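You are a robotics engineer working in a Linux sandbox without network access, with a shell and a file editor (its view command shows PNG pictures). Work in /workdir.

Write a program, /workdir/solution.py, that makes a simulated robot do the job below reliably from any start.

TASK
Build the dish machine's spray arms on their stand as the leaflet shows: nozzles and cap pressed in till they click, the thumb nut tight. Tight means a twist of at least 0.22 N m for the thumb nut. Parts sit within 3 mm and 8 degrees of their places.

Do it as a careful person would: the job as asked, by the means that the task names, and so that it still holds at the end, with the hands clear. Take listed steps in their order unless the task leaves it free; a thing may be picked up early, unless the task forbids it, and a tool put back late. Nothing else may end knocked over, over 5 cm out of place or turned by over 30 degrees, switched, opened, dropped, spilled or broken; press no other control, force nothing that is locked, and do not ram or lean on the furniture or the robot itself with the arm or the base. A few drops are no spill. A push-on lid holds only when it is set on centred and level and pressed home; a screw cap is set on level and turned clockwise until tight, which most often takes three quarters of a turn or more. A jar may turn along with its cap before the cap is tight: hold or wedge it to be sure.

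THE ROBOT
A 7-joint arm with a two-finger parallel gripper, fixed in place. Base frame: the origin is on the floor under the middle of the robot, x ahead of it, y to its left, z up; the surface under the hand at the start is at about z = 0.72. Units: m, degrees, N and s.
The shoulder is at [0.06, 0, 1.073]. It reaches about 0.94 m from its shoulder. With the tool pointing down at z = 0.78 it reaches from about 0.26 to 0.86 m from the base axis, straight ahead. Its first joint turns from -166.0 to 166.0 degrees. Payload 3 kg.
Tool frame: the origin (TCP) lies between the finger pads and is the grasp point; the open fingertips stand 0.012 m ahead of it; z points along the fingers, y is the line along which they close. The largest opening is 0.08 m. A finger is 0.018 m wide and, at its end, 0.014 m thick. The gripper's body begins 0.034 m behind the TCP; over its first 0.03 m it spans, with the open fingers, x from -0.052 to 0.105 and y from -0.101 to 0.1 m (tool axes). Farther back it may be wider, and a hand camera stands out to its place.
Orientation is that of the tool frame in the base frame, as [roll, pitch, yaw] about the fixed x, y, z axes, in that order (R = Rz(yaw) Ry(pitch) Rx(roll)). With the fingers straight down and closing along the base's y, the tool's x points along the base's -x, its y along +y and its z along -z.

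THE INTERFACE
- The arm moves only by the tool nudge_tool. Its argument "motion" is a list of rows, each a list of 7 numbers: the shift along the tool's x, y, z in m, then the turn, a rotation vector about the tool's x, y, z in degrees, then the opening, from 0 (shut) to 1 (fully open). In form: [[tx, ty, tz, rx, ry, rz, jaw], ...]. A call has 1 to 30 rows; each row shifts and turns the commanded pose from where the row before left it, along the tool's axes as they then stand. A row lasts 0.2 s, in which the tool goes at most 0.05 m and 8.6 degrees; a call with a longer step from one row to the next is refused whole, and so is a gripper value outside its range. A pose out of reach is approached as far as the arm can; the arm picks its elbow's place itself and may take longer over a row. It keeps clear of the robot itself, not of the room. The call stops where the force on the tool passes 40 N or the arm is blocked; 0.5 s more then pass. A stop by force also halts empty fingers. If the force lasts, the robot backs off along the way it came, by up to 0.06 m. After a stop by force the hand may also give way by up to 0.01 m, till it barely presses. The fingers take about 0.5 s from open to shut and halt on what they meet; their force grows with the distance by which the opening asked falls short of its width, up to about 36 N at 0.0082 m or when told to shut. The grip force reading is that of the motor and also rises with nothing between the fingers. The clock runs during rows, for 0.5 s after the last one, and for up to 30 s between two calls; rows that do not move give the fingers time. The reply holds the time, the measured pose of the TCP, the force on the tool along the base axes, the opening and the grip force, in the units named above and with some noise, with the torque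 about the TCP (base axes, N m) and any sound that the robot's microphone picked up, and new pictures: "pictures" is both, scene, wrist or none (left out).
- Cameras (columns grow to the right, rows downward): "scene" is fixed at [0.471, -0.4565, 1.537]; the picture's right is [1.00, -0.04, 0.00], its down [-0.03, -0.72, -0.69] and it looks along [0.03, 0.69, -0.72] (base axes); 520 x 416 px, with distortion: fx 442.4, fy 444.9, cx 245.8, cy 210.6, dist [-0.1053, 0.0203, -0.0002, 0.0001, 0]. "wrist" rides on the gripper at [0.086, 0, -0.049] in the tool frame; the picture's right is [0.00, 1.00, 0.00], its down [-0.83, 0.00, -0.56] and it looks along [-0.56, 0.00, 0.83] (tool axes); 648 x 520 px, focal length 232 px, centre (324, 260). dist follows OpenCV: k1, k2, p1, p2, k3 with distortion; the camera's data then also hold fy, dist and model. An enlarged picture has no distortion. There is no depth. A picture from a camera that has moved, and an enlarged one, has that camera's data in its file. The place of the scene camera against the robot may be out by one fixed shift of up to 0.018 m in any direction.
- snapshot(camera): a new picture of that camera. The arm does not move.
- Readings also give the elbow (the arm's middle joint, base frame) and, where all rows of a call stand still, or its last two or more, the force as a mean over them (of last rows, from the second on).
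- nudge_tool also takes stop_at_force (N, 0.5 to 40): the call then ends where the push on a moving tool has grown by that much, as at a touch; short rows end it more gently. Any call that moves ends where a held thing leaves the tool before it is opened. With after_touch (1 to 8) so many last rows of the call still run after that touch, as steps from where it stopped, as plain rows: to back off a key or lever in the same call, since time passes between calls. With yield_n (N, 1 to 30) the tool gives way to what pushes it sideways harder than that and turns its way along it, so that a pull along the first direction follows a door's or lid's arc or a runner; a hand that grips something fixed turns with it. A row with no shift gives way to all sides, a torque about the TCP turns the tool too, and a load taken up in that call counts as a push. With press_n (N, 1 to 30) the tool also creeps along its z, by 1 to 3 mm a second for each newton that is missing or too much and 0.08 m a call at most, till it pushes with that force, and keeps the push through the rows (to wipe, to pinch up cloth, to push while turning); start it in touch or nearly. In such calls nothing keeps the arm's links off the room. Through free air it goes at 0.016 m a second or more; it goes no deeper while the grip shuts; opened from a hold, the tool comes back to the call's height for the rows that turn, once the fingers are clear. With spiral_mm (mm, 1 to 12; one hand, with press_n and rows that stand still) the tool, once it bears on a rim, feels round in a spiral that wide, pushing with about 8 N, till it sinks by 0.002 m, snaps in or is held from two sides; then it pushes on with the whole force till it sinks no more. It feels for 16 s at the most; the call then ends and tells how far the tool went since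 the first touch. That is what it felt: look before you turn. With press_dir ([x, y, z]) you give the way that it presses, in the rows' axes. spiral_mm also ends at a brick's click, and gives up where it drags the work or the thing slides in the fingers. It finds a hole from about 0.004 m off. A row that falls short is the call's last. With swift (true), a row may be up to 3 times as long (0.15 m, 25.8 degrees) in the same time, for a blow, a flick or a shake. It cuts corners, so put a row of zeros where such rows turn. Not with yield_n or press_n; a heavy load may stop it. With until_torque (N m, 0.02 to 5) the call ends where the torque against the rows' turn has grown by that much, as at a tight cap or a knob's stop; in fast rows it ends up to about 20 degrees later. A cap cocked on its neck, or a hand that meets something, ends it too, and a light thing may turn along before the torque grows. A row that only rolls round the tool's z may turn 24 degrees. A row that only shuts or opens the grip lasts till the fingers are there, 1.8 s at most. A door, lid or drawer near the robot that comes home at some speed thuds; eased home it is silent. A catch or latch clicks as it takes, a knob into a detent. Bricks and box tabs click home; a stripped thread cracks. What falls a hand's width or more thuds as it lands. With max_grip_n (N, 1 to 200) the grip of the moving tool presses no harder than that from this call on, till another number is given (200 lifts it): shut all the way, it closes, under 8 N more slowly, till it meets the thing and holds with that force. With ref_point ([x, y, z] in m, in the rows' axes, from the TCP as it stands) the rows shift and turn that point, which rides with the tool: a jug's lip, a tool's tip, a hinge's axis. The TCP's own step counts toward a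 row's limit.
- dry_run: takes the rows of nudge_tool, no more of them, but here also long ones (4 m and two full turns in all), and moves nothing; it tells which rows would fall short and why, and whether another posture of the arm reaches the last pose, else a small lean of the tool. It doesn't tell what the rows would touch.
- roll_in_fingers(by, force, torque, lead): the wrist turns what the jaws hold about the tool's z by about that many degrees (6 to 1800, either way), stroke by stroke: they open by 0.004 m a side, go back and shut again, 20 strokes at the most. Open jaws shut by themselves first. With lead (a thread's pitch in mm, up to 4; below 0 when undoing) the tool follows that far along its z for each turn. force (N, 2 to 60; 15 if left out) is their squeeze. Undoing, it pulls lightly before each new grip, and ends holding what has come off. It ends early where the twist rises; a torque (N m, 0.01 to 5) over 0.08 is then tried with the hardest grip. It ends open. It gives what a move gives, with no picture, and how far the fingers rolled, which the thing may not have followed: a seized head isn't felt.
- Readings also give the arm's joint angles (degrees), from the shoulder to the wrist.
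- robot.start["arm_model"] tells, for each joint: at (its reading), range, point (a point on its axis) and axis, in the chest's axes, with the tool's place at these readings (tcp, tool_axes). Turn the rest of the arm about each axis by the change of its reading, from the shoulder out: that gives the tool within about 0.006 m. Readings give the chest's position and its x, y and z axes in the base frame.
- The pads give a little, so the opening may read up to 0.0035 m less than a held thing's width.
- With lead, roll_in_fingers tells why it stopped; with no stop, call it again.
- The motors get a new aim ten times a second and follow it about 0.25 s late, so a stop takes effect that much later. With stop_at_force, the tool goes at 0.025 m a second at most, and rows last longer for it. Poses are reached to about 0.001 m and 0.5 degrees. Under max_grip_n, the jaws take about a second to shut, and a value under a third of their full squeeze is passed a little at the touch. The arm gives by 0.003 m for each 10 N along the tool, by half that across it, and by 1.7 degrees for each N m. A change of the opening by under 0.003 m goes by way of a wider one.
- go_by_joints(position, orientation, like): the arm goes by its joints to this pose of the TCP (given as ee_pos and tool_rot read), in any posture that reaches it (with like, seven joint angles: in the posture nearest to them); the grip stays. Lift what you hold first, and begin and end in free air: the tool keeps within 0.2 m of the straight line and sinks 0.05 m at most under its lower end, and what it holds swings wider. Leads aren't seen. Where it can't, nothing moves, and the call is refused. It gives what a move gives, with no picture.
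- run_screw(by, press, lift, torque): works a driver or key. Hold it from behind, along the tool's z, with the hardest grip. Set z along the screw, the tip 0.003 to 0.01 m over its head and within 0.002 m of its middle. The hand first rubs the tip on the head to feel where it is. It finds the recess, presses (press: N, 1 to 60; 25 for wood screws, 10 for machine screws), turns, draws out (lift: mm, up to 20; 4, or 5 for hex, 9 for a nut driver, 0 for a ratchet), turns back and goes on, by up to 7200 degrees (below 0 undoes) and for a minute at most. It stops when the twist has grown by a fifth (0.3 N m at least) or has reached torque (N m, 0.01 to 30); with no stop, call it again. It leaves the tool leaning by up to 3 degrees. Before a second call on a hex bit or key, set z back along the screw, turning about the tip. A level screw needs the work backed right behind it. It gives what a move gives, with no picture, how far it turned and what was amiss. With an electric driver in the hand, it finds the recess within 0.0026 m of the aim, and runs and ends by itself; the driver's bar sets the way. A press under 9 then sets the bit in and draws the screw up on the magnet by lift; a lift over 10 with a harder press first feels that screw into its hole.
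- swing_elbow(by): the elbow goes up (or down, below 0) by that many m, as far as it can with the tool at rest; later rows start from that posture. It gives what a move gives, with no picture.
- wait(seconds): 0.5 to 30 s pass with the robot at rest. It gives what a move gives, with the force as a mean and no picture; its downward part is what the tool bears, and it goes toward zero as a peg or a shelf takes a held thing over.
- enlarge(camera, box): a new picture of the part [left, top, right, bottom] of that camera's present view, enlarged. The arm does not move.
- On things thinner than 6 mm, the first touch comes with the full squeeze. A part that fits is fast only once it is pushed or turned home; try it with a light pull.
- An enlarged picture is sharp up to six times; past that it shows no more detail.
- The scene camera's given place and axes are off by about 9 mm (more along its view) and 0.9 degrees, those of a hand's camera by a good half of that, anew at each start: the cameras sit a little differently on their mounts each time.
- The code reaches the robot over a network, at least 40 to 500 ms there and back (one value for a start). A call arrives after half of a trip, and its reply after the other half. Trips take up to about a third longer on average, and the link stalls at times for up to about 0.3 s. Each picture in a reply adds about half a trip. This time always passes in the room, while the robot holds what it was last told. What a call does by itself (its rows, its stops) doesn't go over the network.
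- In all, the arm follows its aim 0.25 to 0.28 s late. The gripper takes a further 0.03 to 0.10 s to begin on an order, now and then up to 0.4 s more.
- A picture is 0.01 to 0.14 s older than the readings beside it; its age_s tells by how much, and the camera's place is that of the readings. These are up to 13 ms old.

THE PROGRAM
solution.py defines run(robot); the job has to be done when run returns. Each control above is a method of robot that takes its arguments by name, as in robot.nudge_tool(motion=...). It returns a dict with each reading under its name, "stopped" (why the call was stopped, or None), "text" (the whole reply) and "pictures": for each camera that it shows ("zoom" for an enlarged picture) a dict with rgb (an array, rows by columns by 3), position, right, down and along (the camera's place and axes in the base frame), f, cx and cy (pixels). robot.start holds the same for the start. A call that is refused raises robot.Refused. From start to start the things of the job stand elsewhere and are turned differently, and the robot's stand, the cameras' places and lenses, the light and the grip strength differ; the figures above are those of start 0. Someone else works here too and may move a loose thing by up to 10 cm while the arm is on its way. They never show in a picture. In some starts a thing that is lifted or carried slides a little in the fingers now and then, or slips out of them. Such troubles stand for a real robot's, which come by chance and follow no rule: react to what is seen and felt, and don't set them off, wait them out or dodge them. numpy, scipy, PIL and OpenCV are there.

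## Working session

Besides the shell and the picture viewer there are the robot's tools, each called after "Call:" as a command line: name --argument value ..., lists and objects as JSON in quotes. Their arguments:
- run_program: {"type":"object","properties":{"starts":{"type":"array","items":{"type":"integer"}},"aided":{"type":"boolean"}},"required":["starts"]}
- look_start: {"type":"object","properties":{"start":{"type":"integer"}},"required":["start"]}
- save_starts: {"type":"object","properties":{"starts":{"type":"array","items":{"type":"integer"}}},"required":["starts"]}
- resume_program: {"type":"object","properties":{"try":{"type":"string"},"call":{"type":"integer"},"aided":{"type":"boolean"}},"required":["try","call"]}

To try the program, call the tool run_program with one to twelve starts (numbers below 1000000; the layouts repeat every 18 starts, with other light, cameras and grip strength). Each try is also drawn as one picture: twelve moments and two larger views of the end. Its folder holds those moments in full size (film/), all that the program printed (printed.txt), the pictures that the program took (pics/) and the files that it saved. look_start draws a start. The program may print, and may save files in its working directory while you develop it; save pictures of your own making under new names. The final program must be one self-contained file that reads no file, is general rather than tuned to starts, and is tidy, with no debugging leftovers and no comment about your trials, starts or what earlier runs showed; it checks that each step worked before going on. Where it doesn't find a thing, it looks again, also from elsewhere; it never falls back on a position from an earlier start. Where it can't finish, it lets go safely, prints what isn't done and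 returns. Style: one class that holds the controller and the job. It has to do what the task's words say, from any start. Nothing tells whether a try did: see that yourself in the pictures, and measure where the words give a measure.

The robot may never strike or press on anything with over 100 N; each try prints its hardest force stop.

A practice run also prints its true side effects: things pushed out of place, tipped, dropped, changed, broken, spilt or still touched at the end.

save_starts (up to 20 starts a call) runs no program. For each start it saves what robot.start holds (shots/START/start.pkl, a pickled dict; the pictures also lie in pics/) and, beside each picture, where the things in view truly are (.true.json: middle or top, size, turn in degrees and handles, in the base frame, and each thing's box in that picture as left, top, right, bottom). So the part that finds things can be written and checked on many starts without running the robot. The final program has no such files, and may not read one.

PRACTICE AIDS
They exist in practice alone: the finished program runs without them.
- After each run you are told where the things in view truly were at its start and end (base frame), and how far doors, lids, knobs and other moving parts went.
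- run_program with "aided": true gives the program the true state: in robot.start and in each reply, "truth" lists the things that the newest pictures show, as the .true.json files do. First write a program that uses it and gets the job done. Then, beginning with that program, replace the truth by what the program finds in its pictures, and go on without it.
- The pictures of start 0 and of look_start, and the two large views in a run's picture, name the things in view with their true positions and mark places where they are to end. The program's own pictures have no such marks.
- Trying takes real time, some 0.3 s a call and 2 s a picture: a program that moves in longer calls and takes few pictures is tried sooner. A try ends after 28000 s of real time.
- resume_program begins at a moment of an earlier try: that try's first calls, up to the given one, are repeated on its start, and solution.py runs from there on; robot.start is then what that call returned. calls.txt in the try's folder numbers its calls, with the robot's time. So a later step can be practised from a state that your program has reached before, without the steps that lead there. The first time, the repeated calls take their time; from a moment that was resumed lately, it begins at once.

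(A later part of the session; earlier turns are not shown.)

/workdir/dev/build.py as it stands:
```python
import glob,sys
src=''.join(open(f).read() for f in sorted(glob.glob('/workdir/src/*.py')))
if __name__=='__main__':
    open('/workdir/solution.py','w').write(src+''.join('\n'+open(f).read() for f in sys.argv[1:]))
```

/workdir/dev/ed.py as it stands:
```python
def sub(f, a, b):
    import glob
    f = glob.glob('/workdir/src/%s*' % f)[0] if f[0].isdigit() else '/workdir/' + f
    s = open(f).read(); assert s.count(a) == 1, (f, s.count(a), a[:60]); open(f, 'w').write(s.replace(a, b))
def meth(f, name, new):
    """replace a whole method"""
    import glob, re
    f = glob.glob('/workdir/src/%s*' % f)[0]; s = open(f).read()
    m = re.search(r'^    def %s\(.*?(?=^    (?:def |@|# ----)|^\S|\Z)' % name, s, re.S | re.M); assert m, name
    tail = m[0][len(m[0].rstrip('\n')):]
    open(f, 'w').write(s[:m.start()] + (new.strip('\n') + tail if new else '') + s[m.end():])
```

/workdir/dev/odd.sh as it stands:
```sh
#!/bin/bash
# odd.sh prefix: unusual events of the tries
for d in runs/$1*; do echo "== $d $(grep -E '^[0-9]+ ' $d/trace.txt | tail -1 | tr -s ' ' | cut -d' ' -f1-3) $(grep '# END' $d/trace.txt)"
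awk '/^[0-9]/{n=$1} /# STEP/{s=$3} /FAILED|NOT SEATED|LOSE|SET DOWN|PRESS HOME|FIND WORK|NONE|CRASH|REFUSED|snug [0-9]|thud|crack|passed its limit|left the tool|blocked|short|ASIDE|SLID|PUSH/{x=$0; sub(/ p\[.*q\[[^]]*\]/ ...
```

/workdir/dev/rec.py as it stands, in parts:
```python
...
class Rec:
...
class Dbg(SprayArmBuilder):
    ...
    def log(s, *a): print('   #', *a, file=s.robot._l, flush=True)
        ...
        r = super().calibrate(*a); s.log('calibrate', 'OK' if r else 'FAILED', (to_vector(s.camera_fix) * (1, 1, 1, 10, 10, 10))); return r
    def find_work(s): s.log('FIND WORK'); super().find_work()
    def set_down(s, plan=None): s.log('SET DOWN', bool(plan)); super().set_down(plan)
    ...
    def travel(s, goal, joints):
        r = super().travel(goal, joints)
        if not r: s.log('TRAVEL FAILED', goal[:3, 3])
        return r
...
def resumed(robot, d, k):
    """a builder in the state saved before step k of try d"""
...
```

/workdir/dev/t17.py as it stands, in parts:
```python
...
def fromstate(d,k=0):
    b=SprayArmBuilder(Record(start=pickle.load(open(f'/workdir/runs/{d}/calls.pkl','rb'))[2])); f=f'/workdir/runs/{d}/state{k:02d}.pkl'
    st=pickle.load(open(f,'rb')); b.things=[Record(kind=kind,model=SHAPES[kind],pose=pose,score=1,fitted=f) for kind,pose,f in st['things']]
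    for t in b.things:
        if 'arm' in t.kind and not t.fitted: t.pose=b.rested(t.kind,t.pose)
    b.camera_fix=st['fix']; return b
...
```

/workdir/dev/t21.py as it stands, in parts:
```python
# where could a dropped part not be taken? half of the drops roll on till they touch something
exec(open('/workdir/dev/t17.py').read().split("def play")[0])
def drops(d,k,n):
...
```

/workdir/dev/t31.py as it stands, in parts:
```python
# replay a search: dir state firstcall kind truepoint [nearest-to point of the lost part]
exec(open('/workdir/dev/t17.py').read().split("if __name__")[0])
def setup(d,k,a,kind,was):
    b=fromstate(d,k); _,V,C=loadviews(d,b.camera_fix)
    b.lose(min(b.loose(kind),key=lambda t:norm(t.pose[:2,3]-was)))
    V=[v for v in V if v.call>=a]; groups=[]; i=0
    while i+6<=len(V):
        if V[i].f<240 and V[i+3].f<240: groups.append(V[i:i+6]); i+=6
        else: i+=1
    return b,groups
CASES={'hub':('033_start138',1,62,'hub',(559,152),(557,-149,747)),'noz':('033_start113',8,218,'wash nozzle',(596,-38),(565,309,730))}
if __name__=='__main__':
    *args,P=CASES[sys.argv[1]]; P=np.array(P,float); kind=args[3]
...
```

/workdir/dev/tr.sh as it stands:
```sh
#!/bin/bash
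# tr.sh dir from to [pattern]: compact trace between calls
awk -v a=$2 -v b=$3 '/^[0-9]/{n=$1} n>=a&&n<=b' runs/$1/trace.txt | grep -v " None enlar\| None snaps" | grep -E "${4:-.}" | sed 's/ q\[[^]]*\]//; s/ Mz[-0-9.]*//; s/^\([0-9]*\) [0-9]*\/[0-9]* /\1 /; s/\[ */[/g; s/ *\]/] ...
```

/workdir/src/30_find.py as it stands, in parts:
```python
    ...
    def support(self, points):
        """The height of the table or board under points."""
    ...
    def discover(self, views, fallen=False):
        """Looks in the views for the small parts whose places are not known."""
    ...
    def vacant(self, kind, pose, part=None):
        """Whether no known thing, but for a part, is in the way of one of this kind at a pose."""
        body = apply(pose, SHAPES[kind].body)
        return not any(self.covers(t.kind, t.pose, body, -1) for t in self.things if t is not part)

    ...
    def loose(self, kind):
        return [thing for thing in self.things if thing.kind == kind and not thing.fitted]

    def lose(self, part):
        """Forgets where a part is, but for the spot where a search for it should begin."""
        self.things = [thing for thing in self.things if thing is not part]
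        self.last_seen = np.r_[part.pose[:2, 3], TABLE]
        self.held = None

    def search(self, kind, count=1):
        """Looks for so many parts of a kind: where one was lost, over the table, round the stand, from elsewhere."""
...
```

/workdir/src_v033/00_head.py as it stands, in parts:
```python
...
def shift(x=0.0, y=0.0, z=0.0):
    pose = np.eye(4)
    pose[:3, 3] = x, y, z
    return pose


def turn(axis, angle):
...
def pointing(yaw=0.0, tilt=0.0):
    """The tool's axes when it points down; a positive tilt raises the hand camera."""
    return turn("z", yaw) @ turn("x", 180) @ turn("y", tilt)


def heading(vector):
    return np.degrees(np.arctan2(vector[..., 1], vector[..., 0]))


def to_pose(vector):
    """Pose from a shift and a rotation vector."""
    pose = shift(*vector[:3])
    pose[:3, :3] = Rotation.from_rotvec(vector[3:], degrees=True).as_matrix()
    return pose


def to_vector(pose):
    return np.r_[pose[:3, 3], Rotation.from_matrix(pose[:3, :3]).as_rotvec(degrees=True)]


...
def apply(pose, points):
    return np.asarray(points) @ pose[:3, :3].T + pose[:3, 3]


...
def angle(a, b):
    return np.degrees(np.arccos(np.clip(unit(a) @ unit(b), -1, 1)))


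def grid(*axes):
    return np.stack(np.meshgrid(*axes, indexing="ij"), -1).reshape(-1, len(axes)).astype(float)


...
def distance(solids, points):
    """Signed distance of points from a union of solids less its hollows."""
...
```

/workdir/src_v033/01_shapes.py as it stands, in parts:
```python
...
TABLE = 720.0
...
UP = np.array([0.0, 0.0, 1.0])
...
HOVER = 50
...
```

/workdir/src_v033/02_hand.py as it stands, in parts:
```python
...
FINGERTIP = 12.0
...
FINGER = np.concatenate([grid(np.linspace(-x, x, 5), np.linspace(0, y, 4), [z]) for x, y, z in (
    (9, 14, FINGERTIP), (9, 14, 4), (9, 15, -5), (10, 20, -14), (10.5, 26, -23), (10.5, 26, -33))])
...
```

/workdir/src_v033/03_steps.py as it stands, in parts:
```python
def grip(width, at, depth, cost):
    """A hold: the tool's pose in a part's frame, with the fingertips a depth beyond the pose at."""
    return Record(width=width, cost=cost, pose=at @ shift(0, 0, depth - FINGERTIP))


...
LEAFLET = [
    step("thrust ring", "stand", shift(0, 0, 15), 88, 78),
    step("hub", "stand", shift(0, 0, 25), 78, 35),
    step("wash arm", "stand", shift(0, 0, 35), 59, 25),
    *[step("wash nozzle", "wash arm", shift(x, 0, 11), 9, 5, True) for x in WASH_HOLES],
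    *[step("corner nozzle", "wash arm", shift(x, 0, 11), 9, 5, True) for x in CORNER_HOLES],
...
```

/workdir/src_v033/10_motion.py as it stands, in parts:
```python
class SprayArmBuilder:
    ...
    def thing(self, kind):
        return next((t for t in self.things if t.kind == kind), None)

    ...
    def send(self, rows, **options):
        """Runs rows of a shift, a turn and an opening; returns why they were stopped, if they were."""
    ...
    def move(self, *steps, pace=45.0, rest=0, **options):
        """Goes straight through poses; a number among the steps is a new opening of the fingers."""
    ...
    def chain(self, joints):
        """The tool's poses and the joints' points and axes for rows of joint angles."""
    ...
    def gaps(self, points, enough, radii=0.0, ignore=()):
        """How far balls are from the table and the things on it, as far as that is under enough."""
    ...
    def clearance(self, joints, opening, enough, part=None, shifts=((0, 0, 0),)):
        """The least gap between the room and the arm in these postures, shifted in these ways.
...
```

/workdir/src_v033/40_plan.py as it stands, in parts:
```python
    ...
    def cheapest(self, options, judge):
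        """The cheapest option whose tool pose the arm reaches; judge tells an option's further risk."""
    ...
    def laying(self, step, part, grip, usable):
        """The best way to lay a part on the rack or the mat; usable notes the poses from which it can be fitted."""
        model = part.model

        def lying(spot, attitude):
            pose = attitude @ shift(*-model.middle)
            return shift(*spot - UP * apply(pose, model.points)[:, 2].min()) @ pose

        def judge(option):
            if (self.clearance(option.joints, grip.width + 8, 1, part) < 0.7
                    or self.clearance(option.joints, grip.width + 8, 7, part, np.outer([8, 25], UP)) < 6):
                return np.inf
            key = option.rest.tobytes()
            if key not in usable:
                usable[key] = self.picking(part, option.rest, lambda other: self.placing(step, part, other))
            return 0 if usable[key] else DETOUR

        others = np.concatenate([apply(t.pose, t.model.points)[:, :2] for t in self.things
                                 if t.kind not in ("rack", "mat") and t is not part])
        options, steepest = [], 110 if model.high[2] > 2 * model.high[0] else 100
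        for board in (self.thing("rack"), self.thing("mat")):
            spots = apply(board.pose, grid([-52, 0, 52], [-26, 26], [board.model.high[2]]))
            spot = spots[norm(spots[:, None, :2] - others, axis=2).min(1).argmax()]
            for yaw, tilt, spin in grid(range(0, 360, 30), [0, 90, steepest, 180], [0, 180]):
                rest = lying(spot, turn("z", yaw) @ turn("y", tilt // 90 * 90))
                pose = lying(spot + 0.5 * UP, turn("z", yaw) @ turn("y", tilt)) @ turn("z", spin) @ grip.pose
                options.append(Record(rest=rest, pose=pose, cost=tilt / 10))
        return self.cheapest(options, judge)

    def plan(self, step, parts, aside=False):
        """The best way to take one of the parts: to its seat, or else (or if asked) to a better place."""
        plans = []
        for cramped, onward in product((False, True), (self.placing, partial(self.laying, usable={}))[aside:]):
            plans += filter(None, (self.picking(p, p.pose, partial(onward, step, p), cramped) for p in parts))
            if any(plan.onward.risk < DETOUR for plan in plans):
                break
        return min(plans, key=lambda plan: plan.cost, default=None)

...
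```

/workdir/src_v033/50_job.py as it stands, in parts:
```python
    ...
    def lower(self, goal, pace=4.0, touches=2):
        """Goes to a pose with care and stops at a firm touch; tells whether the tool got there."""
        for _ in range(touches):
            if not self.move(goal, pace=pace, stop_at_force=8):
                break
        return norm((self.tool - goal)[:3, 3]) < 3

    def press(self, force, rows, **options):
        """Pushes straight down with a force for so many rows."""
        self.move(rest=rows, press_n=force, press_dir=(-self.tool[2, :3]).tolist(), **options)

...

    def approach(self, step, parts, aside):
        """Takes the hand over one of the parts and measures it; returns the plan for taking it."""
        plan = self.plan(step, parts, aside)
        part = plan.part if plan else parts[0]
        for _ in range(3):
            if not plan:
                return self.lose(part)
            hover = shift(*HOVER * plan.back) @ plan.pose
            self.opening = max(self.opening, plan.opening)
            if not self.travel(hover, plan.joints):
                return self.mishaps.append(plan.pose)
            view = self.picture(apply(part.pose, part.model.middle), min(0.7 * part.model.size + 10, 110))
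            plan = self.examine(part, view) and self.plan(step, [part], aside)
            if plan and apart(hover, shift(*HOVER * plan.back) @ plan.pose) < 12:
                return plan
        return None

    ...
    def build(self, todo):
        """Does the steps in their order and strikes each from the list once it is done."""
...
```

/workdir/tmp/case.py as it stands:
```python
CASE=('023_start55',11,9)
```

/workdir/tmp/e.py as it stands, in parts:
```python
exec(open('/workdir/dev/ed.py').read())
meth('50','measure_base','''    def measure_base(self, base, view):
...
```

```bash
cd /workdir && grep -n "def pointing" -A4 src/00_head.py; cat dev/ed.py; python3 - <<'E'
exec(open('dev/ed.py').read())
sub('40','''    def plan(self, step, parts, aside=False):''','''    def room(self, spots, part):
        """How far spots lie from all that could be in the hand's way, but for a part."""
        others = [apply(t.pose, t.model.points) for t in self.things if t.kind not in ("rack", "mat") and t is not part]
        return norm((spots[:, None] - np.concatenate(others))[..., :2], axis=2).min(1)

    def dragging(self, part):
        """The best way to drag a part into the open under the shut fingertips."""
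        def judge(option):
            shifts = np.r_[np.outer([0, 0.3, 0.6], option.way), option.way + np.outer([0, 25, HOVER], UP)]
            gap = self.clearance(option.joints, 0, 7, part, shifts)
            return 40 / gap - 5.7 if gap > 1 else np.inf

        points = apply(part.pose, part.model.points)
        top = points[points[:, 2] > points[:, 2].max() - 1].mean(0)
        ways = [turn("z", a)[:3, 0] * 45 for a in range(0, 360, 15)]
        ways = [way for way in ways if norm(np.cross(way, part.pose[:3, 2])[2:]) < 25
                and all(self.vacant(part.kind, shift(*way * k / 6) @ part.pose, part) for k in range(1, 7))]
        ways = sorted(ways, key=lambda way: self.room(top + way[None], part))[-1:]
        return self.cheapest([Record(way=way, cost=abs(tilt) / 4 + abs(y) / 2, pose=shift(*top) @ pointing(yaw, tilt)
                                     @ shift(9 * np.sign(tilt), y, -FINGERTIP))
                              for way in ways
                              for yaw, tilt, y in grid(range(0, 360, 15), range(-60, 61, 15), [-9, 0, 9])], judge)

    def plan(self, step, parts, aside=False):''')
sub('40','''        others = np.concatenate([apply(t.pose, t.model.points)[:, :2] for t in self.things
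                                 if t.kind not in ("rack", "mat") and t is not part])
''','')
sub('40','spot = spots[norm(spots[:, None, :2] - others, axis=2).min(1).argmax()]','spot = spots[self.room(spots, part).argmax()]')
sub('50','''    def approach(self, step, parts, aside):''','''    def drag(self, part):
        """Tries to draw a part that the fingers cannot get round into the open."""
        plan = self.dragging(part)
        if plan and self.travel(shift(*plan.way + HOVER * UP) @ plan.pose, plan.joints):
            self.move(0, shift(*plan.way + 4 * UP) @ plan.pose, pace=12)
            if self.lower(shift(0, 0, 4) @ plan.pose):
                self.press(4, 5)
                self.lower(shift(*plan.way) @ self.aim)
            self.move(shift(*plan.way + 4 * UP) @ plan.pose, shift(*plan.way + HOVER * UP) @ plan.pose, pace=12)

    def approach(self, step, parts, aside):''')
sub('50','''            if not plan:
                return self.lose(part)
''','''            if not plan:
                self.drag(part)
                return self.lose(part)
''')
E
cat > dev/t32.py <<'E'
exec(open('/workdir/dev/t31.py').read().split("if __name__=='__main__'")[0].replace('split("if __name__")','split("def play")'))
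print(apply(pointing(0,30)@shift(9,0,-12),FINGER)[:,2].min())
*args,P=CASES[sys.argv[1]]; kind=args[3]; b,groups=setup(*args)
for g in groups:
    t0=time.time(); b.discover([g[0],g[3],g[1],g[2],g[4],g[5]],True); print(g[0].call,'%.0fs'%(time.time()-t0),[(apply(p.pose,p.model.middle),p.score) for p in b.loose(kind)])
    if b.loose(kind): break
part=b.loose(kind)[0]; t0=time.time(); p=b.dragging(part); print(time.time()-t0,p and (p.cost,p.way,angle(-p.pose[:3,2],UP)))
t0=time.time(); p=b.plan(LEAFLET[args[1]],[part]); print(time.time()-t0,p and (p.cost,p.grip.width,p.opening,angle(-p.pose[:3,2],UP),p.onward.risk,hasattr(p.onward,'rest')))
E
python3 dev/t32.py hub > tmp/o1.txt 2>&1 & python3 dev/t32.py noz; wait; cat tmp/o1.txt
```

```text
35:def pointing(yaw=0.0, tilt=0.0):
36-    """The tool's axes when it points down; a positive tilt raises the hand camera."""
37-    return turn("z", yaw) @ turn("x", 180) @ turn("y", tilt)
38-
39-
def sub(f, a, b):
    import glob
    f = glob.glob('/workdir/src/%s*' % f)[0] if f[0].isdigit() else '/workdir/' + f
    s = open(f).read(); assert s.count(a) == 1, (f, s.count(a), a[:60]); open(f, 'w').write(s.replace(a, b))
def meth(f, name, new):
    """replace a whole method"""
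    import glob, re
    f = glob.glob('/workdir/src/%s*' % f)[0]; s = open(f).read()
    m = re.search(r'^    def %s\(.*?(?=^    (?:def |@|# ----)|^\S|\Z)' % name, s, re.S | re.M); assert m, name
    tail = m[0][len(m[0].rstrip('\n')):]
    open(f, 'w').write(s[:m.start()] + (new.strip('\n') + tail if new else '') + s[m.end():])
0.0
221 3s [(array([565.11, 308.8 , 729.45]), np.float64(0.41983003041858996))]
0.5402483940124512 (np.float64(5.674913879080931), array([38.97, 22.5 ,  0.  ]), np.float64(0.0036237034220402906))
8.259575366973877 (np.float64(55.94399565400681), 24, 33, np.float64(15.000000427661538), np.float64(1.0229500120800083e-12), True)
0.0
66 9s [(array([ 556.86, -149.29,  747.89]), np.float64(0.6557669973037549))]
0.4148218631744385 (np.float64(2.352192663693519), array([ 31.82, -31.82,   0.  ]), np.float64(0.0036237034220402906))
0.019304990768432617 None
```

```bash
cd /workdir && cat > dev/x8.py <<'E'
def run(robot):
    d, k, was = CASE
    b = resumed(robot, d, k); b.aim = b.tool; kind = LEAFLET[k].kind
    b.lose(min(b.loose(kind), key=lambda t: norm(t.pose[:2, 3] - was))); b.last_seen = np.r_[b.tool[:2, 3], TABLE]
    b.search(kind); part = b.loose(kind)[0]; b.drag(part); b.lose(part)
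    try: b.build(LEAFLET[k:k + 1]); print('done')
    except RuntimeError as e: print(e)
E
python3 - <<'E'
exec(open('dev/ed.py').read())
sub('dev/rec.py','''    def find_work(s)''','''    def dragging(s, part):
        p = super().dragging(part); s.log('DRAG', part.kind, apply(part.pose, part.model.middle), *(('cost %.1f tilt %.0f' % (p.cost, angle(-p.pose[:3, 2], UP)), p.way) if p else ('NONE',))); return p
    def find_work(s)''')
E
sed -i 's/|SLID|PUSH/|SLID|DRAG|DROP/' dev/odd.sh
echo "CASE=('033_start113',8,(596,-38))" > tmp/case.py; python3 dev/build.py dev/rec.py tmp/case.py dev/x8.py; sed -n '216,220p' runs/033_start113/calls.txt | cut -c1-100
```

```text
216 380.2 s nudge_tool
217 381.6 s nudge_tool
218 384.5 s go_by_joints
219 389.4 s go_by_joints
220 390.8 s nudge_tool
```

Call:
resume_program --try "033_start113" --call 218

```text
start 113: the program ran to its end; ended at 525 s after 74 calls; force stops 0; side effects: none; picture: runs/034_start113/film.png
truly, at the start (base frame, m): spindle stand middle [0.402, 0.399, 0.785], turned -44.0 degrees; thrust ring middle [0.276, 0.698, 0.733], turned 53.0 degrees; square hub middle [0.209, 0.618, 0.763], turned 175.0 degrees; long wash arm middle [0.284, 0.32, 0.73], turned -46.0 degrees; square spacer middle [0.443, 0.543, 0.732], turned 23.0 degrees; short rinse arm middle [-0.009, 0.697, 0.733], turned 5.0 degrees; bronze collar middle [0.131, 0.643, 0.733], turned -101.0 degrees; thumb nut middle [0.082, 0.446, 0.728], turned -142.0 degrees; spindle cap middle [0.176, 0.761, 0.736], turned -91.0 degrees; wash nozzle middle [0.288, 0.222, 0.732], turned 143.0 degrees; wash nozzle middle [0.452, 0.089, 0.732], turned -154.0 degrees; wash nozzle middle [0.596, -0.038, 0.732], turned 167.0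 degrees; wash nozzle middle [0.678, 0.038, 0.732], turned 144.0 degrees; wash nozzle middle [0.42, 0.143, 0.732], turned 165.0 degrees; wash nozzle middle [0.731, 0.283, 0.732], turned 111.0 degrees; corner nozzle middle [0.598, 0.39, 0.732], turned -67.0 degrees
truly, at the end (base frame, m): spindle stand middle [0.402, 0.399, 0.785], turned -44.0 degrees; thrust ring middle [0.402, 0.399, 0.74], turned 76.0 degrees; square hub middle [0.402, 0.399, 0.779], turned 136.0 degrees; long wash arm middle [0.401, 0.399, 0.765], turned -44.0 degrees; square spacer middle [0.443, 0.543, 0.732], turned 23.0 degrees; short rinse arm middle [-0.009, 0.697, 0.733], turned 5.0 degrees; bronze collar middle [0.131, 0.643, 0.733], turned -101.0 degrees; thumb nut middle [0.082, 0.446, 0.728], turned -142.0 degrees; spindle cap middle [0.176, 0.761, 0.736], turned -91.0 degrees; wash nozzle middle [0.364, 0.435, 0.778], turned -149.0 degrees; wash nozzle middle [0.467, 0.336, 0.778], turned -102.0 degrees; wash nozzle middle [0.308, 0.489, 0.778], turned 52.0 degrees; wash nozzle middle [0.336, 0.462, 0.778], turned -176.0 degrees; wash nozzle middle [0.439, 0.363, 0.778], turned 152.0 degrees; wash nozzle middle [0.495, 0.309, 0.778], turned 176.0 degrees; corner nozzle middle [0.598, 0.39, 0.732], turned -67.0 degrees
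done
```

```bash
cd /workdir && bash dev/tr.sh 034_start113 0 262 | grep -v "refit search\|travel<look" | cut -c1-150
```

```text
 # add robot 1.00 [12.4 45. 925.1] tilt 0
210 385.8 wait resumed p[345.2 469.9 914.] r[179.7 -0.4 -2.4] F[-0.3 0.1 0.] w0.0
 # LOSE wash nozzle [595.9 -37.7 720.]
 # add wash nozzle 0.41 [565.3 309. 729.5] tilt 90
 # DRAG wash nozzle [565.3 309. 729.5] cost 5.3 tilt 0 [39. 22.5 0.]
221 404.2 go_by travel<drag p[602.8 329.3 800.2] r[179.9 -0.3 -150.] F[0.5 -0.2 -0.6] w27.2
222 405.6 travel<drag p[602.9 329.6 800.4] r[180. -0.2 -149.9] F[-1. 0. 0.] w27.2
223 407.5 drag p[602.7 329.2 753.7] r[180. -0.2 -149.9] F[-0.4 -0.3 0.3] w0.0
224 410.7 lower<drag p[562.7 307.3 753.2] r[180. -0.1 -149.9] F[0.9 0.8 -0.8] w0.0
225 412.4 press<drag p[562.8 307.5 750.5] r[-180. 0. -149.9] F[0.6 -1.2 3.7] w0.0
226 414.2 lower<drag p[573.4 313.6 753.1] r[-180. -0.2 -149.9] F[-0.2 1.3 0.2] w0.0 STOPPED:stopped in row 6: the force on the tool changed by as much
227 416.8 lower<drag p[602.1 329.5 749.1] r[-180. -0.2 -149.9] F[-1.1 0.2 0.3] w0.0
228 418.5 drag p[602.5 329.3 800.7] r[-180. -0.1 -149.9] F[-0.1 0. -0.3] w0.0
 # LOSE wash nozzle [573. 318.2 729.5]
 # STEP 8 wash nozzle call 228
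 # add wash nozzle 0.48 [565.7 308.3 729.5] tilt 90
 # plan wash nozzle 8.5s cost 58.3 grip 32.0 risk 0.0 open 9 tilt 15 lift -1 [571.3 305.7 735.]
239 443.4 go_by travel<approach p[571.7 306.3 810.3] r[180. -15.2 155.1] F[0.9 0.5 0.1] w0.0
240 444.9 travel<approach p[571.3 306.5 783.7] r[180. -15.2 155.2] F[0.5 -0.1 -0.1] w33.1
 # refit examine wash nozzle 0.71 at [566.4 307.8 729.4] d [0. 0. -0.] [0. -0. -0.2] tilt 90
 # plan wash nozzle 6.1s cost 58.2 grip 32.0 risk 0.0 open 9 tilt 15 lift -1 [571.9 305.1 735.]
242 453.0 fetch p[572.6 304.7 763.6] r[180. -15.2 153.1] F[0. -0.2 -0.4] w33.1
243 455.2 lower<fetch p[571.5 305.2 734.9] r[180. -15.2 153.1] F[0.3 0.2 0.] w33.1
244 456.3 fetch p[571.5 305.2 735.] r[180. -15.2 153.1] F[-0.3 0.7 -0.7] w24.9
245 457.6 fetch p[570. 306.3 760.3] r[180. -15.2 153.1] F[-0.2 0. -0.4] w24.9
 # SET DOWN True
246 459.5 travel<set_down p[569.8 308. 808.7] r[180. -15.2 153.1] F[-0.8 -0.8 0.2] w24.9
247 460.8 go_by travel<set_down p[637.7 177.3 777.9] r[-179.8 -0.1 149.8] F[0.1 0.4 -0.5] w24.9
248 462.1 travel<set_down p[637.5 177.4 777.7] r[-179.8 -0.2 149.9] F[-1.1 -1. 0.1] w24.9
249 465.5 lower<set_down p[637.5 177.7 752.8] r[-179.8 -0.2 149.9] F[0.2 0.2 0.2] w24.9
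250 467.0 let_go<set_down p[637.5 177.6 752.8] r[-179.8 -0.2 149.9] F[-0.2 0. -0.3] w24.9
251 468.6 let_go<set_down p[637.5 177.8 753.6] r[-179.8 -0.2 149.9] F[-0.4 0.3 -0.4] w31.8
252 470.1 let_go<set_down p[637.1 178. 793.6] r[-179.8 -0.2 149.9] F[0. 0.8 0.] w31.8
 # plan wash nozzle 0.6s cost 26.3 grip 22.0 risk 0.8 open 14 tilt 45 lift 4.1 [629.2 172.1 752.2]
253 472.3 travel<approach p[638.9 178.3 817.9] r[-179.8 -0.2 149.9] F[0.6 0.3 -0.4] w32.9
254 475.3 go_by travel<approach p[629.1 172.1 911.9] r[179.9 -45. 60.1] F[-0.2 -0.3 -1.] w32.9
255 477.2 travel<approach p[629.6 171.7 801.6] r[179.8 -45. 60.1] F[0.2 0. 1.3] w32.9
 # refit examine wash nozzle 0.80 at [636.5 178.4 745.5] d [-0. -0. 0.] [-0. 0. 0.] tilt 90
 # plan wash nozzle 0.6s cost 28.5 grip 22.0 risk 0.8 open 14 tilt 45 lift 4.1 [630. 172.6 752.2]
257 480.2 travel<approach p[628.7 172. 952.9] r[179.8 -44.9 60.] F[-0.8 0.1 0.1] w32.9
258 483.5 go_by travel<approach p[630.1 172.7 802.4] r[179.8 -44.8 41.8] F[-0.4 0. -0.8] w32.9
259 484.8 travel<approach p[630. 172.7 802.2] r[179.8 -44.8 41.8] F[-0.1 -0.6 -0.4] w32.9
 # refit examine wash nozzle 0.76 at [636.5 178.5 745.5] d [-0.1 0. 0.] [-0. 0. -0.] tilt 90
 # plan wash nozzle 0.4s cost 26.6 grip 22.0 risk 0.8 open 14 tilt 45 lift 4.1 [630. 172.8 752.2]
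261 487.2 fetch p[630.1 173.9 780.5] r[179.8 -44.8 41.8] F[0.7 0.9 0.4] w32.9
262 489.4 lower<fetch p[629.8 172.5 752.2] r[179.8 -44.8 41.8] F[-0.3 0.4 0.3] w32.9
```

```bash
cd /workdir && python3 - <<'E'
exec(open('dev/ed.py').read())
meth('40','room','''
    def crowding(self, spot, part):
        """How closely the things that could be in the hand's way, but for a part, stand round a spot."""
        return sum((10 + norm((apply(t.pose, t.model.points) - spot)[:, :2], axis=1).min()) ** -2
                   for t in self.things if t.kind not in ("rack", "mat") and t is not part)
''')
sub('40','spot = spots[self.room(spots, part).argmax()]','spot = min(spots, key=lambda place: self.crowding(place, part))')
meth('40','dragging','''
    def pushing(self, part):
        """The best way to push a part into the open with the shut fingers."""
        def judge(option):
            option.backs = 10 * UP - np.outer([0, 15, 30, HOVER], option.pose[:3, 2])
            shifts = np.r_[option.backs, np.outer(np.linspace(0, 1, 5), option.way), option.backs + option.way]
            gap = self.clearance(option.joints, 0, 7, part, shifts)
            return 40 / gap - 5.7 if gap > 1 else np.inf

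        points, middle = apply(part.pose, part.model.points), apply(part.pose, part.model.middle)
        fingers, options = np.r_[FINGER, FINGER * (1, -1, 1)], []
        for bearing in range(0, 360, 20):
            top = shift(*middle[:2], points[norm((points - middle)[:, :2], axis=1) < 20, 2].max()) @ turn("z", bearing)
            way = 40 * top[:3, 0]
            gain = np.log(self.crowding(middle, part) / self.crowding(middle + way, part))
            swept = np.concatenate([points + way * k / 8 + UP for k in range(1, 9)])
            if gain < 0.1 or self.gaps(swept, 1, ignore=(part,)).min() < -2:
                continue
            for yaw, tilt, side, depth in grid(range(0, 360, 90), range(-45, 46, 15), [-7, 0, 7], [3.5, 7]):
                pose = top @ shift(0, side, -depth) @ pointing(yaw, tilt) @ shift(9 * np.sign(tilt), 0, -FINGERTIP)
                while distance(part.model.solids, apply(inv(part.pose) @ pose, fingers)).min() < 2:
                    pose = shift(*-way / 20) @ pose
                options.append(Record(pose=pose, way=way, cost=abs(tilt) / 5 + abs(side) - 2 * depth - 10 * gain))
        return self.cheapest(options, judge)
''')
meth('50','drag','''
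    def push(self, part):
        """Tries to push a part that the fingers cannot get round into the open."""
        plan = self.pushing(part)
        if plan and self.travel(shift(*plan.backs[-1]) @ plan.pose, plan.joints):
            self.move(0)
            if self.lower(shift(*plan.backs[0]) @ plan.pose) and self.lower(plan.pose):
                self.lower(shift(*plan.way) @ plan.pose)
            self.move(*(shift(*back) @ self.tool for back in plan.backs), pace=12)
''')
sub('50','self.drag(part)','self.push(part)')
sub('dev/rec.py','def dragging(s, part):\n        p = super().dragging(part)','def pushing(s, part):\n        p = super().pushing(part)')
sub('dev/x8.py','b.drag(','b.push(')
sub('dev/t32.py','b.dragging(','b.pushing(')
E
python3 dev/t32.py hub > tmp/o1.txt 2>&1 & python3 dev/t32.py noz; wait; cat tmp/o1.txt
cat > dev/t33.py <<'E'
# map: where can a lying part be pushed?
exec(open('/workdir/dev/t17.py').read().split("def play")[0])
d,k=sys.argv[1],int(sys.argv[2]); b=fromstate(d,k); st=LEAFLET[k]; part=b.loose(st.kind)[0]; rng=np.random.default_rng(0)
S=b.thing('stand').pose; S=S@turn('z',180*((inv(S)@b.thing('leaflet').pose)[1,3]<0)); t0=time.time()
for y in (140,100,65,38,25,-25,-38,-65,-100):
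    row=''
    for x in (0,25,50,90,130,182):
        p=S@shift(x,y,0)@turn('z',rng.uniform(0,360))@turn('y',90)@shift(*-part.model.middle); pts=apply(p,part.model.points)
        part.pose=shift(0,0,(b.support(pts)-pts[:,2]).max())@p
        q=b.pushing(part); row+=' %9s'%('%.0f/t%.0f'%(heading(q.way@S[:3,:3]),angle(-q.pose[:3,2],UP)) if q else '-')
    print('%4d'%y,row,flush=True)
print(time.time()-t0)
E
timeout 500 python3 dev/t33.py 033_start109 8 > tmp/o1.txt 2>&1 & timeout 500 python3 dev/t33.py 033_start107 18; wait; cat tmp/o1.txt
```

```text
0.0
221 3s [(array([565.11, 308.8 , 729.45]), np.float64(0.41983003041858996))]
7.344930648803711 (np.float64(-3.3236251732199094), array([ -6.95, -39.39,   0.  ]), np.float64(0.0036237034220402906))
9.057546854019165 (np.float64(55.9446133382314), 24, 33, np.float64(15.000000427661538), np.float64(0.0006176842256141956), True)
0.0
66 9s [(array([ 556.86, -149.29,  747.89]), np.float64(0.6557669973037549))]
2.0198633670806885 (np.float64(-23.282213556658327), array([20.  , 34.64,  0.  ]), np.float64(0.0036237034220402906))
0.031037569046020508 None
 140          -         -     4/t15    -16/t0    -16/t0    -16/t0
 100          -         -         -    64/t30    64/t15     44/t0
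  65          -         -         -         -   164/t30    -16/t0
 140    -174/t0   -174/t0   -174/t0    166/t0   166/t15   -74/t15
 100     166/t0    166/t0   106/t15     6/t15     6/t15      6/t0
  65       6/t0   166/t15     6/t30      6/t0      6/t0    -14/t0
  38   -174/t30   -14/t45         -         -         -   -54/t30
  25          -         -         -     6/t45         -         -
 -25          -         -         -   -174/t0         -         -
 -38      6/t30     6/t30         -         -         -    46/t15
 -65    -174/t0   -174/t0   -174/t0  -174/t15  -174/t15     46/t0
-100     -94/t0    -94/t0    -94/t0    -94/t0    -14/t0    -54/t0
497.5745418071747
```

```bash
cd /workdir && cat > dev/x9.py <<'E'
class Dropper(Dbg):
    """lets go of parts on their way, to practise the recovery"""
    due = False
    def do(s, step):
        k = [x is step for x in LEAFLET].index(True); s.due = s.rng.uniform() < (0.45 if k < 11 else 0.9); s.losses = 0; super().do(step)
    def lose(s, part):
        super().lose(part); s.losses = getattr(s, 'losses', 0) + 1
        if s.losses > 5: raise RuntimeError('too many losses')
    def swing(s, pose, joints, splits=2):
        L = norm((pose - s.tool)[:2, 3])
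        if s.due and s.held and L > 60:
            s.due = False; run_ = min(100 / L, 1); u = s.rng.uniform(0, 1) ** 0.7 * (1 - run_)
            q0, q1 = (s.joints + (joints - s.joints) * a for a in (u, u + run_)); p0, p1 = s.chain(np.array([q0, q1]))[0]
            if u > 0.02: super().swing(p0, q0)
            way = to_vector(inv(s.aim) @ p1); n = int(max(4, norm(way[3:]) / 8 + 1, norm(way[:3]) / 45 + 1)); s.opening = min(s.width + 14, 80)
            s.send([[*way[:3] @ to_pose(way * k / n)[:3, :3] / n, *way[3:] / n, s.opening * (k >= n - 2)] for k in range(n)])
            s.log('DROP', s.held.kind, apply(inv(s.thing('stand').pose), s.tool[:3, 3])); s.move(0); return 'dropped'
        return super().swing(pose, joints, splits)
def run(robot):
    import traceback
    robot=Rec(robot); b=Dropper(robot); b.rng=np.random.default_rng(int(robot.start['pictures']['wrist']['rgb'].sum()))
    try:
        b.run(); b.log('END', sum(t.fitted for t in b.things), 'fitted', __import__('resource').getrusage(0).ru_maxrss // 1024, 'MB')
    except Exception: print('# CRASH', traceback.format_exc(),file=robot._l,flush=True); raise
E
python3 dev/build.py dev/rec.py dev/x9.py
```

```text
(no output)
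```

Call:
run_program --starts '[109,107,121,111,112,110]'

```text
start 109: the program ran to its end; ended at 1141 s after 643 calls; force stops 0; side effects: none; picture: runs/035_start109/film.png
truly, at the start (base frame, m): spindle stand middle [0.452, 0.358, 0.785], turned -46.0 degrees; thrust ring middle [0.147, 0.389, 0.73], turned 171.0 degrees; square hub middle [0.202, 0.482, 0.763], turned 160.0 degrees; long wash arm middle [0.372, 0.222, 0.73], turned -41.0 degrees; square spacer middle [0.332, 0.612, 0.74], turned 152.0 degrees; short rinse arm middle [0.091, 0.538, 0.736], turned -131.0 degrees; bronze collar middle [0.203, 0.709, 0.73], turned 22.0 degrees; thumb nut middle [0.221, 0.566, 0.736], turned -76.0 degrees; spindle cap middle [0.044, 0.585, 0.729], turned 31.0 degrees; wash nozzle middle [0.432, 0.074, 0.732], turned -158.0 degrees; wash nozzle middle [0.637, 0.241, 0.732], turned 7.0 degrees; wash nozzle middle [0.766, 0.211, 0.732], turned 9.0 degrees; wash nozzle middle [0.505, 0.045, 0.732], turned 159.0 degrees; wash nozzle middle [0.509, -0.023, 0.732], turned -133.0 degrees; wash nozzle middle [0.743, 0.172, 0.732], turned -92.0 degrees; corner nozzle middle [0.587, 0.38, 0.732], turned 127.0 degrees
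truly, at the end (base frame, m): spindle stand middle [0.452, 0.358, 0.785], turned -46.0 degrees; thrust ring middle [0.452, 0.359, 0.74], turned -145.0 degrees; square hub middle [0.452, 0.358, 0.779], turned 134.0 degrees; long wash arm middle [0.451, 0.358, 0.765], turned -46.0 degrees; square spacer middle [0.451, 0.358, 0.787], turned 134.0 degrees; short rinse arm middle [0.329, 0.471, 0.79], turned -134.0 degrees; bronze collar middle [0.203, 0.71, 0.73], turned 22.0 degrees; thumb nut middle [0.221, 0.566, 0.736], turned -76.0 degrees; spindle cap middle [0.044, 0.585, 0.729], turned 31.0 degrees; wash nozzle middle [0.487, 0.321, 0.778], turned 151.0 degrees; wash nozzle middle [0.361, 0.452, 0.778], turned -120.0 degrees; wash nozzle middle [0.514, 0.293, 0.778], turned 79.0 degrees; wash nozzle middle [0.542, 0.265, 0.778], turned -121.0 degrees; wash nozzle middle [0.415, 0.396, 0.778], turned 66.0 degrees; wash nozzle middle [0.388, 0.424, 0.778], turned -27.0 degrees; corner nozzle middle [0.569, 0.237, 0.778], turned -145.0 degrees
Stopped: too many losses. Not done: rinse arm, collar, thumb nut, rinse nozzle, rinse nozzle, rinse nozzle, rinse nozzle, cap.

start 107: the program ran to its end; ended at 1450 s after 851 calls; force stops 0; side effects: none; picture: runs/035_start107/film.png
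truly, at the start (base frame, m): spindle stand middle [0.601, 0.067, 0.785], turned -84.0 degrees; thrust ring middle [0.368, 0.474, 0.725], turned -77.0 degrees; square hub middle [0.56, 0.394, 0.763], turned -148.0 degrees; long wash arm middle [0.408, 0.06, 0.73], turned -90.0 degrees; square spacer middle [0.535, 0.587, 0.732], turned 62.0 degrees; short rinse arm middle [0.566, 0.47, 0.736], turned -5.0 degrees; bronze collar middle [0.361, 0.324, 0.725], turned 109.0 degrees; thumb nut middle [0.442, 0.323, 0.736], turned 112.0 degrees; spindle cap middle [0.674, 0.404, 0.736], turned 81.0 degrees; wash nozzle middle [0.358, 0.157, 0.732], turned -14.0 degrees; wash nozzle middle [0.47, -0.379, 0.732], turned -150.0 degrees; wash nozzle middle [0.469, -0.064, 0.732], turned 160.0 degrees; wash nozzle middle [0.746, -0.058, 0.732], turned -134.0 degrees; wash nozzle middle [0.357, -0.087, 0.732], turned 48.0 degrees; wash nozzle middle [0.547, -0.396, 0.732], turned 98.0 degrees; corner nozzle middle [0.711, -0.386, 0.732], turned -143.0 degrees
truly, at the end (base frame, m): spindle stand middle [0.601, 0.067, 0.785], turned -85.0 degrees; thrust ring middle [0.601, 0.066, 0.74], turned 174.0 degrees; square hub middle [0.601, 0.066, 0.779], turned -175.0 degrees; long wash arm middle [0.601, 0.066, 0.765], turned -85.0 degrees; square spacer middle [0.609, 0.456, 0.756], turned 47.0 degrees; short rinse arm middle [0.567, 0.47, 0.736], turned -5.0 degrees; bronze collar middle [0.361, 0.324, 0.725], turned 109.0 degrees; thumb nut middle [0.442, 0.323, 0.736], turned 112.0 degrees; spindle cap middle [0.677, 0.405, 0.736], turned 83.0 degrees; wash nozzle middle [0.606, 0.014, 0.778], turned -11.0 degrees; wash nozzle middle [0.613, -0.063, 0.778], turned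 -70.0 degrees; wash nozzle middle [0.593, 0.157, 0.778], turned -146.0 degrees; wash nozzle middle [0.596, 0.118, 0.778], turned -41.0 degrees; wash nozzle middle [0.589, 0.196, 0.778], turned 110.0 degrees; wash nozzle middle [0.609, -0.024, 0.778], turned 104.0 degrees; corner nozzle middle [0.586, 0.234, 0.778], turned -27.0 degrees
Stopped: too many losses. Not done: spacer, rinse arm, collar, thumb nut, rinse nozzle, rinse nozzle, rinse nozzle, rinse nozzle, cap.

start 121: the program ran to its end; ended at 1222 s after 390 calls; force stops 0; side effects: none; picture: runs/035_start121/film.png
truly, at the start (base frame, m): spindle stand middle [0.478, -0.09, 0.785], turned -90.0 degrees; thrust ring middle [0.601, -0.004, 0.725], turned -131.0 degrees; square hub middle [0.478, 0.287, 0.763], turned 133.0 degrees; long wash arm middle [0.313, -0.097, 0.73], turned -90.0 degrees; square spacer middle [0.579, 0.265, 0.74], turned 48.0 degrees; short rinse arm middle [0.463, 0.376, 0.735], turned -177.0 degrees; bronze collar middle [0.246, 0.125, 0.725], turned -168.0 degrees; thumb nut middle [0.463, 0.119, 0.728], turned -27.0 degrees; spindle cap middle [0.277, 0.39, 0.729], turned 84.0 degrees; wash nozzle middle [0.274, -0.433, 0.732], turned 7.0 degrees; wash nozzle middle [0.401, -0.223, 0.732], turned -153.0 degrees; wash nozzle middle [0.24, -0.065, 0.732], turned -156.0 degrees; wash nozzle middle [0.617, -0.273, 0.732], turned 10.0 degrees; wash nozzle middle [0.443, -0.575, 0.732], turned -112.0 degrees; wash nozzle middle [0.607, -0.469, 0.732], turned 148.0 degrees; corner nozzle middle [0.585, -0.227, 0.732], turned 2.0 degrees
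truly, at the end (base frame, m): spindle stand middle [0.478, -0.09, 0.785], turned -90.0 degrees; thrust ring middle [0.478, -0.09, 0.74], turned -8.0 degrees; square hub middle [0.52, 0.06, 0.779], turned 101.0 degrees; long wash arm middle [0.313, -0.097, 0.73], turned -90.0 degrees; square spacer middle [0.579, 0.265, 0.74], turned 48.0 degrees; short rinse arm middle [0.463, 0.376, 0.735], turned -177.0 degrees; bronze collar middle [0.246, 0.125, 0.725], turned -168.0 degrees; thumb nut middle [0.463, 0.119, 0.728], turned -27.0 degrees; spindle cap middle [0.277, 0.39, 0.729], turned 84.0 degrees; wash nozzle middle [0.274, -0.433, 0.732], turned 7.0 degrees; wash nozzle middle [0.401, -0.223, 0.732], turned -153.0 degrees; wash nozzle middle [0.24, -0.065, 0.732], turned -156.0 degrees; wash nozzle middle [0.617, -0.273, 0.732], turned 10.0 degrees; wash nozzle middle [0.443, -0.575, 0.732], turned -112.0 degrees; wash nozzle middle [0.607, -0.469, 0.732], turned 148.0 degrees; corner nozzle middle [0.585, -0.227, 0.732], turned 2.0 degrees
Stopped: too many losses. Not done: hub, wash arm, wash nozzle, wash nozzle, wash nozzle, wash nozzle, wash nozzle, wash nozzle, corner nozzle, corner nozzle, spacer, rinse arm, collar, thumb nut, rinse nozzle, rinse nozzle, rinse nozzle, rinse nozzle, cap.

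start 111: the program ran to its end; ended at 258 s after 135 calls; force stops 0; side effects: none; picture: runs/035_start111/film.png
truly, at the start (base frame, m): spindle stand middle [0.467, 0.468, 0.785], turned -43.0 degrees; thrust ring middle [0.303, 0.782, 0.725], turned 90.0 degrees; square hub middle [0.261, 0.57, 0.76], turned 140.0 degrees; long wash arm middle [0.322, 0.341, 0.73], turned -42.0 degrees; square spacer middle [0.184, 0.594, 0.74], turned -116.0 degrees; short rinse arm middle [0.054, 0.727, 0.734], turned 81.0 degrees; bronze collar middle [0.25, 0.313, 0.725], turned -73.0 degrees; thumb nut middle [0.296, 0.666, 0.736], turned -11.0 degrees; wash nozzle middle [0.524, 0.09, 0.732], turned 76.0 degrees; wash nozzle middle [0.746, 0.047, 0.732], turned 24.0 degrees; wash nozzle middle [0.547, 0.271, 0.732], turned 135.0 degrees; wash nozzle middle [0.467, 0.295, 0.732], turned 33.0 degrees; wash nozzle middle [0.693, 0.379, 0.732], turned 137.0 degrees; wash nozzle middle [0.654, 0.432, 0.732], turned 142.0 degrees; corner nozzle middle [0.299, 0.252, 0.732], turned -115.0 degrees; corner nozzle middle [0.552, 0.537, 0.732], turned -23.0 degrees
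truly, at the end (base frame, m): spindle stand middle [0.467, 0.468, 0.785], turned -43.0 degrees; thrust ring middle [0.467, 0.468, 0.74], turned 123.0 degrees; square hub middle [0.238, 0.527, 0.74], turned 97.0 degrees; long wash arm middle [0.322, 0.341, 0.73], turned -42.0 degrees; square spacer middle [0.184, 0.594, 0.74], turned -116.0 degrees; short rinse arm middle [0.054, 0.727, 0.734], turned 81.0 degrees; bronze collar middle [0.25, 0.313, 0.725], turned -73.0 degrees; thumb nut middle [0.296, 0.666, 0.736], turned -11.0 degrees; spindle cap middle [0.243, 0.699, 0.736], turned -127.0 degrees; wash nozzle middle [0.524, 0.09, 0.732], turned 76.0 degrees; wash nozzle middle [0.746, 0.047, 0.732], turned 24.0 degrees; wash nozzle middle [0.547, 0.271, 0.732], turned 135.0 degrees; wash nozzle middle [0.467, 0.295, 0.732], turned 33.0 degrees; wash nozzle middle [0.693, 0.379, 0.732], turned 137.0 degrees; wash nozzle middle [0.654, 0.432, 0.732], turned 142.0 degrees; corner nozzle middle [0.299, 0.252, 0.732], turned -115.0 degrees
Stopped: too many losses. Not done: hub, wash arm, wash nozzle, wash nozzle, wash nozzle, wash nozzle, wash nozzle, wash nozzle, corner nozzle, corner nozzle, spacer, rinse arm, collar, thumb nut, rinse nozzle, rinse nozzle, rinse nozzle, rinse nozzle, cap.

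start 112: the program ran to its end; ended at 430 s after 257 calls; force stops 0; side effects: none; picture: runs/035_start112/film.png
truly, at the start (base frame, m): spindle stand middle [0.449, 0.464, 0.785], turned -45.0 degrees; thrust ring middle [0.238, 0.654, 0.733], turned 15.0 degrees; square hub middle [0.315, 0.712, 0.763], turned -51.0 degrees; long wash arm middle [0.305, 0.31, 0.73], turned -49.0 degrees; square spacer middle [0.094, 0.79, 0.732], turned 156.0 degrees; short rinse arm middle [0.175, 0.622, 0.736], turned -46.0 degrees; bronze collar middle [0.202, 0.776, 0.733], turned -142.0 degrees; thumb nut middle [0.104, 0.486, 0.728], turned 113.0 degrees; spindle cap middle [0.321, 0.619, 0.729], turned -110.0 degrees; wash nozzle middle [0.61, 0.429, 0.732], turned 82.0 degrees; wash nozzle middle [0.795, 0.227, 0.732], turned 21.0 degrees; wash nozzle middle [0.701, 0.337, 0.732], turned 65.0 degrees; wash nozzle middle [0.551, 0.066, 0.732], turned 73.0 degrees; wash nozzle middle [0.772, 0.296, 0.732], turned 26.0 degrees; wash nozzle middle [0.414, 0.29, 0.732], turned 40.0 degrees; corner nozzle middle [0.477, 0.08, 0.732], turned 156.0 degrees
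truly, at the end (base frame, m): spindle stand middle [0.449, 0.464, 0.785], turned -45.0 degrees; thrust ring middle [0.449, 0.464, 0.74], turned -4.0 degrees; square hub middle [0.234, 0.679, 0.746], turned -31.0 degrees; long wash arm middle [0.305, 0.31, 0.73], turned -49.0 degrees; square spacer middle [0.094, 0.79, 0.732], turned 156.0 degrees; short rinse arm middle [0.175, 0.622, 0.736], turned -46.0 degrees; bronze collar middle [0.202, 0.776, 0.733], turned -142.0 degrees; thumb nut middle [0.104, 0.486, 0.728], turned 113.0 degrees; spindle cap middle [0.321, 0.619, 0.729], turned -110.0 degrees; wash nozzle middle [0.61, 0.429, 0.732], turned 82.0 degrees; wash nozzle middle [0.795, 0.227, 0.732], turned 21.0 degrees; wash nozzle middle [0.701, 0.337, 0.732], turned 65.0 degrees; wash nozzle middle [0.551, 0.066, 0.732], turned 73.0 degrees; wash nozzle middle [0.772, 0.296, 0.732], turned 26.0 degrees; wash nozzle middle [0.414, 0.29, 0.732], turned 40.0 degrees; corner nozzle middle [0.477, 0.08, 0.732], turned 156.0 degrees
Stopped: the hub could not be fitted. Not done: hub, wash arm, wash nozzle, wash nozzle, wash nozzle, wash nozzle, wash nozzle, wash nozzle, corner nozzle, corner nozzle, spacer, rinse arm, collar, thumb nut, rinse nozzle, rinse nozzle, rinse nozzle, rinse nozzle, cap.

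start 110: the program ran to its end; ended at 912 s after 484 calls; force stops 0; side effects: none; picture: runs/035_start110/film.png
truly, at the start (base frame, m): spindle stand middle [0.405, 0.375, 0.785], turned -43.0 degrees; thrust ring middle [0.415, 0.605, 0.725], turned 102.0 degrees; square hub middle [0.202, 0.489, 0.763], turned -116.0 degrees; long wash arm middle [0.316, 0.27, 0.73], turned -46.0 degrees; square spacer middle [0.113, 0.515, 0.74], turned 89.0 degrees; short rinse arm middle [0.206, 0.748, 0.736], turned -44.0 degrees; bronze collar middle [0.136, 0.445, 0.733], turned -110.0 degrees; thumb nut middle [-0.007, 0.548, 0.732], turned -143.0 degrees; spindle cap middle [0.016, 0.649, 0.729], turned 151.0 degrees; wash nozzle middle [0.756, 0.019, 0.732], turned -95.0 degrees; wash nozzle middle [0.502, 0.182, 0.732], turned -24.0 degrees; wash nozzle middle [0.372, 0.103, 0.732], turned -57.0 degrees; wash nozzle middle [0.498, 0.011, 0.732], turned -111.0 degrees; wash nozzle middle [0.772, 0.174, 0.732], turned 92.0 degrees; wash nozzle middle [0.539, 0.223, 0.732], turned 128.0 degrees; corner nozzle middle [0.55, 0.494, 0.732], turned -160.0 degrees
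truly, at the end (base frame, m): spindle stand middle [0.405, 0.375, 0.785], turned -43.0 degrees; thrust ring middle [0.405, 0.375, 0.74], turned 131.0 degrees; square hub middle [0.405, 0.374, 0.779], turned -133.0 degrees; long wash arm middle [0.405, 0.374, 0.765], turned -43.0 degrees; square spacer middle [0.406, 0.374, 0.787], turned 47.0 degrees; short rinse arm middle [0.405, 0.374, 0.807], turned -133.0 degrees; bronze collar middle [0.3, 0.423, 0.74], turned -145.0 degrees; thumb nut middle [-0.007, 0.548, 0.732], turned -143.0 degrees; spindle cap middle [0.016, 0.649, 0.729], turned 151.0 degrees; wash nozzle middle [0.367, 0.409, 0.778], turned 51.0 degrees; wash nozzle middle [0.501, 0.286, 0.778], turned 124.0 degrees; wash nozzle middle [0.31, 0.462, 0.778], turned 34.0 degrees; wash nozzle middle [0.443, 0.338, 0.778], turned -109.0 degrees; wash nozzle middle [0.472, 0.312, 0.778], turned 47.0 degrees; wash nozzle middle [0.338, 0.436, 0.778], turned -147.0 degrees; corner nozzle middle [0.281, 0.489, 0.778], turned -129.0 degrees
Stopped: too many losses. Not done: collar, thumb nut, rinse nozzle, rinse nozzle, rinse nozzle, rinse nozzle, cap.
```

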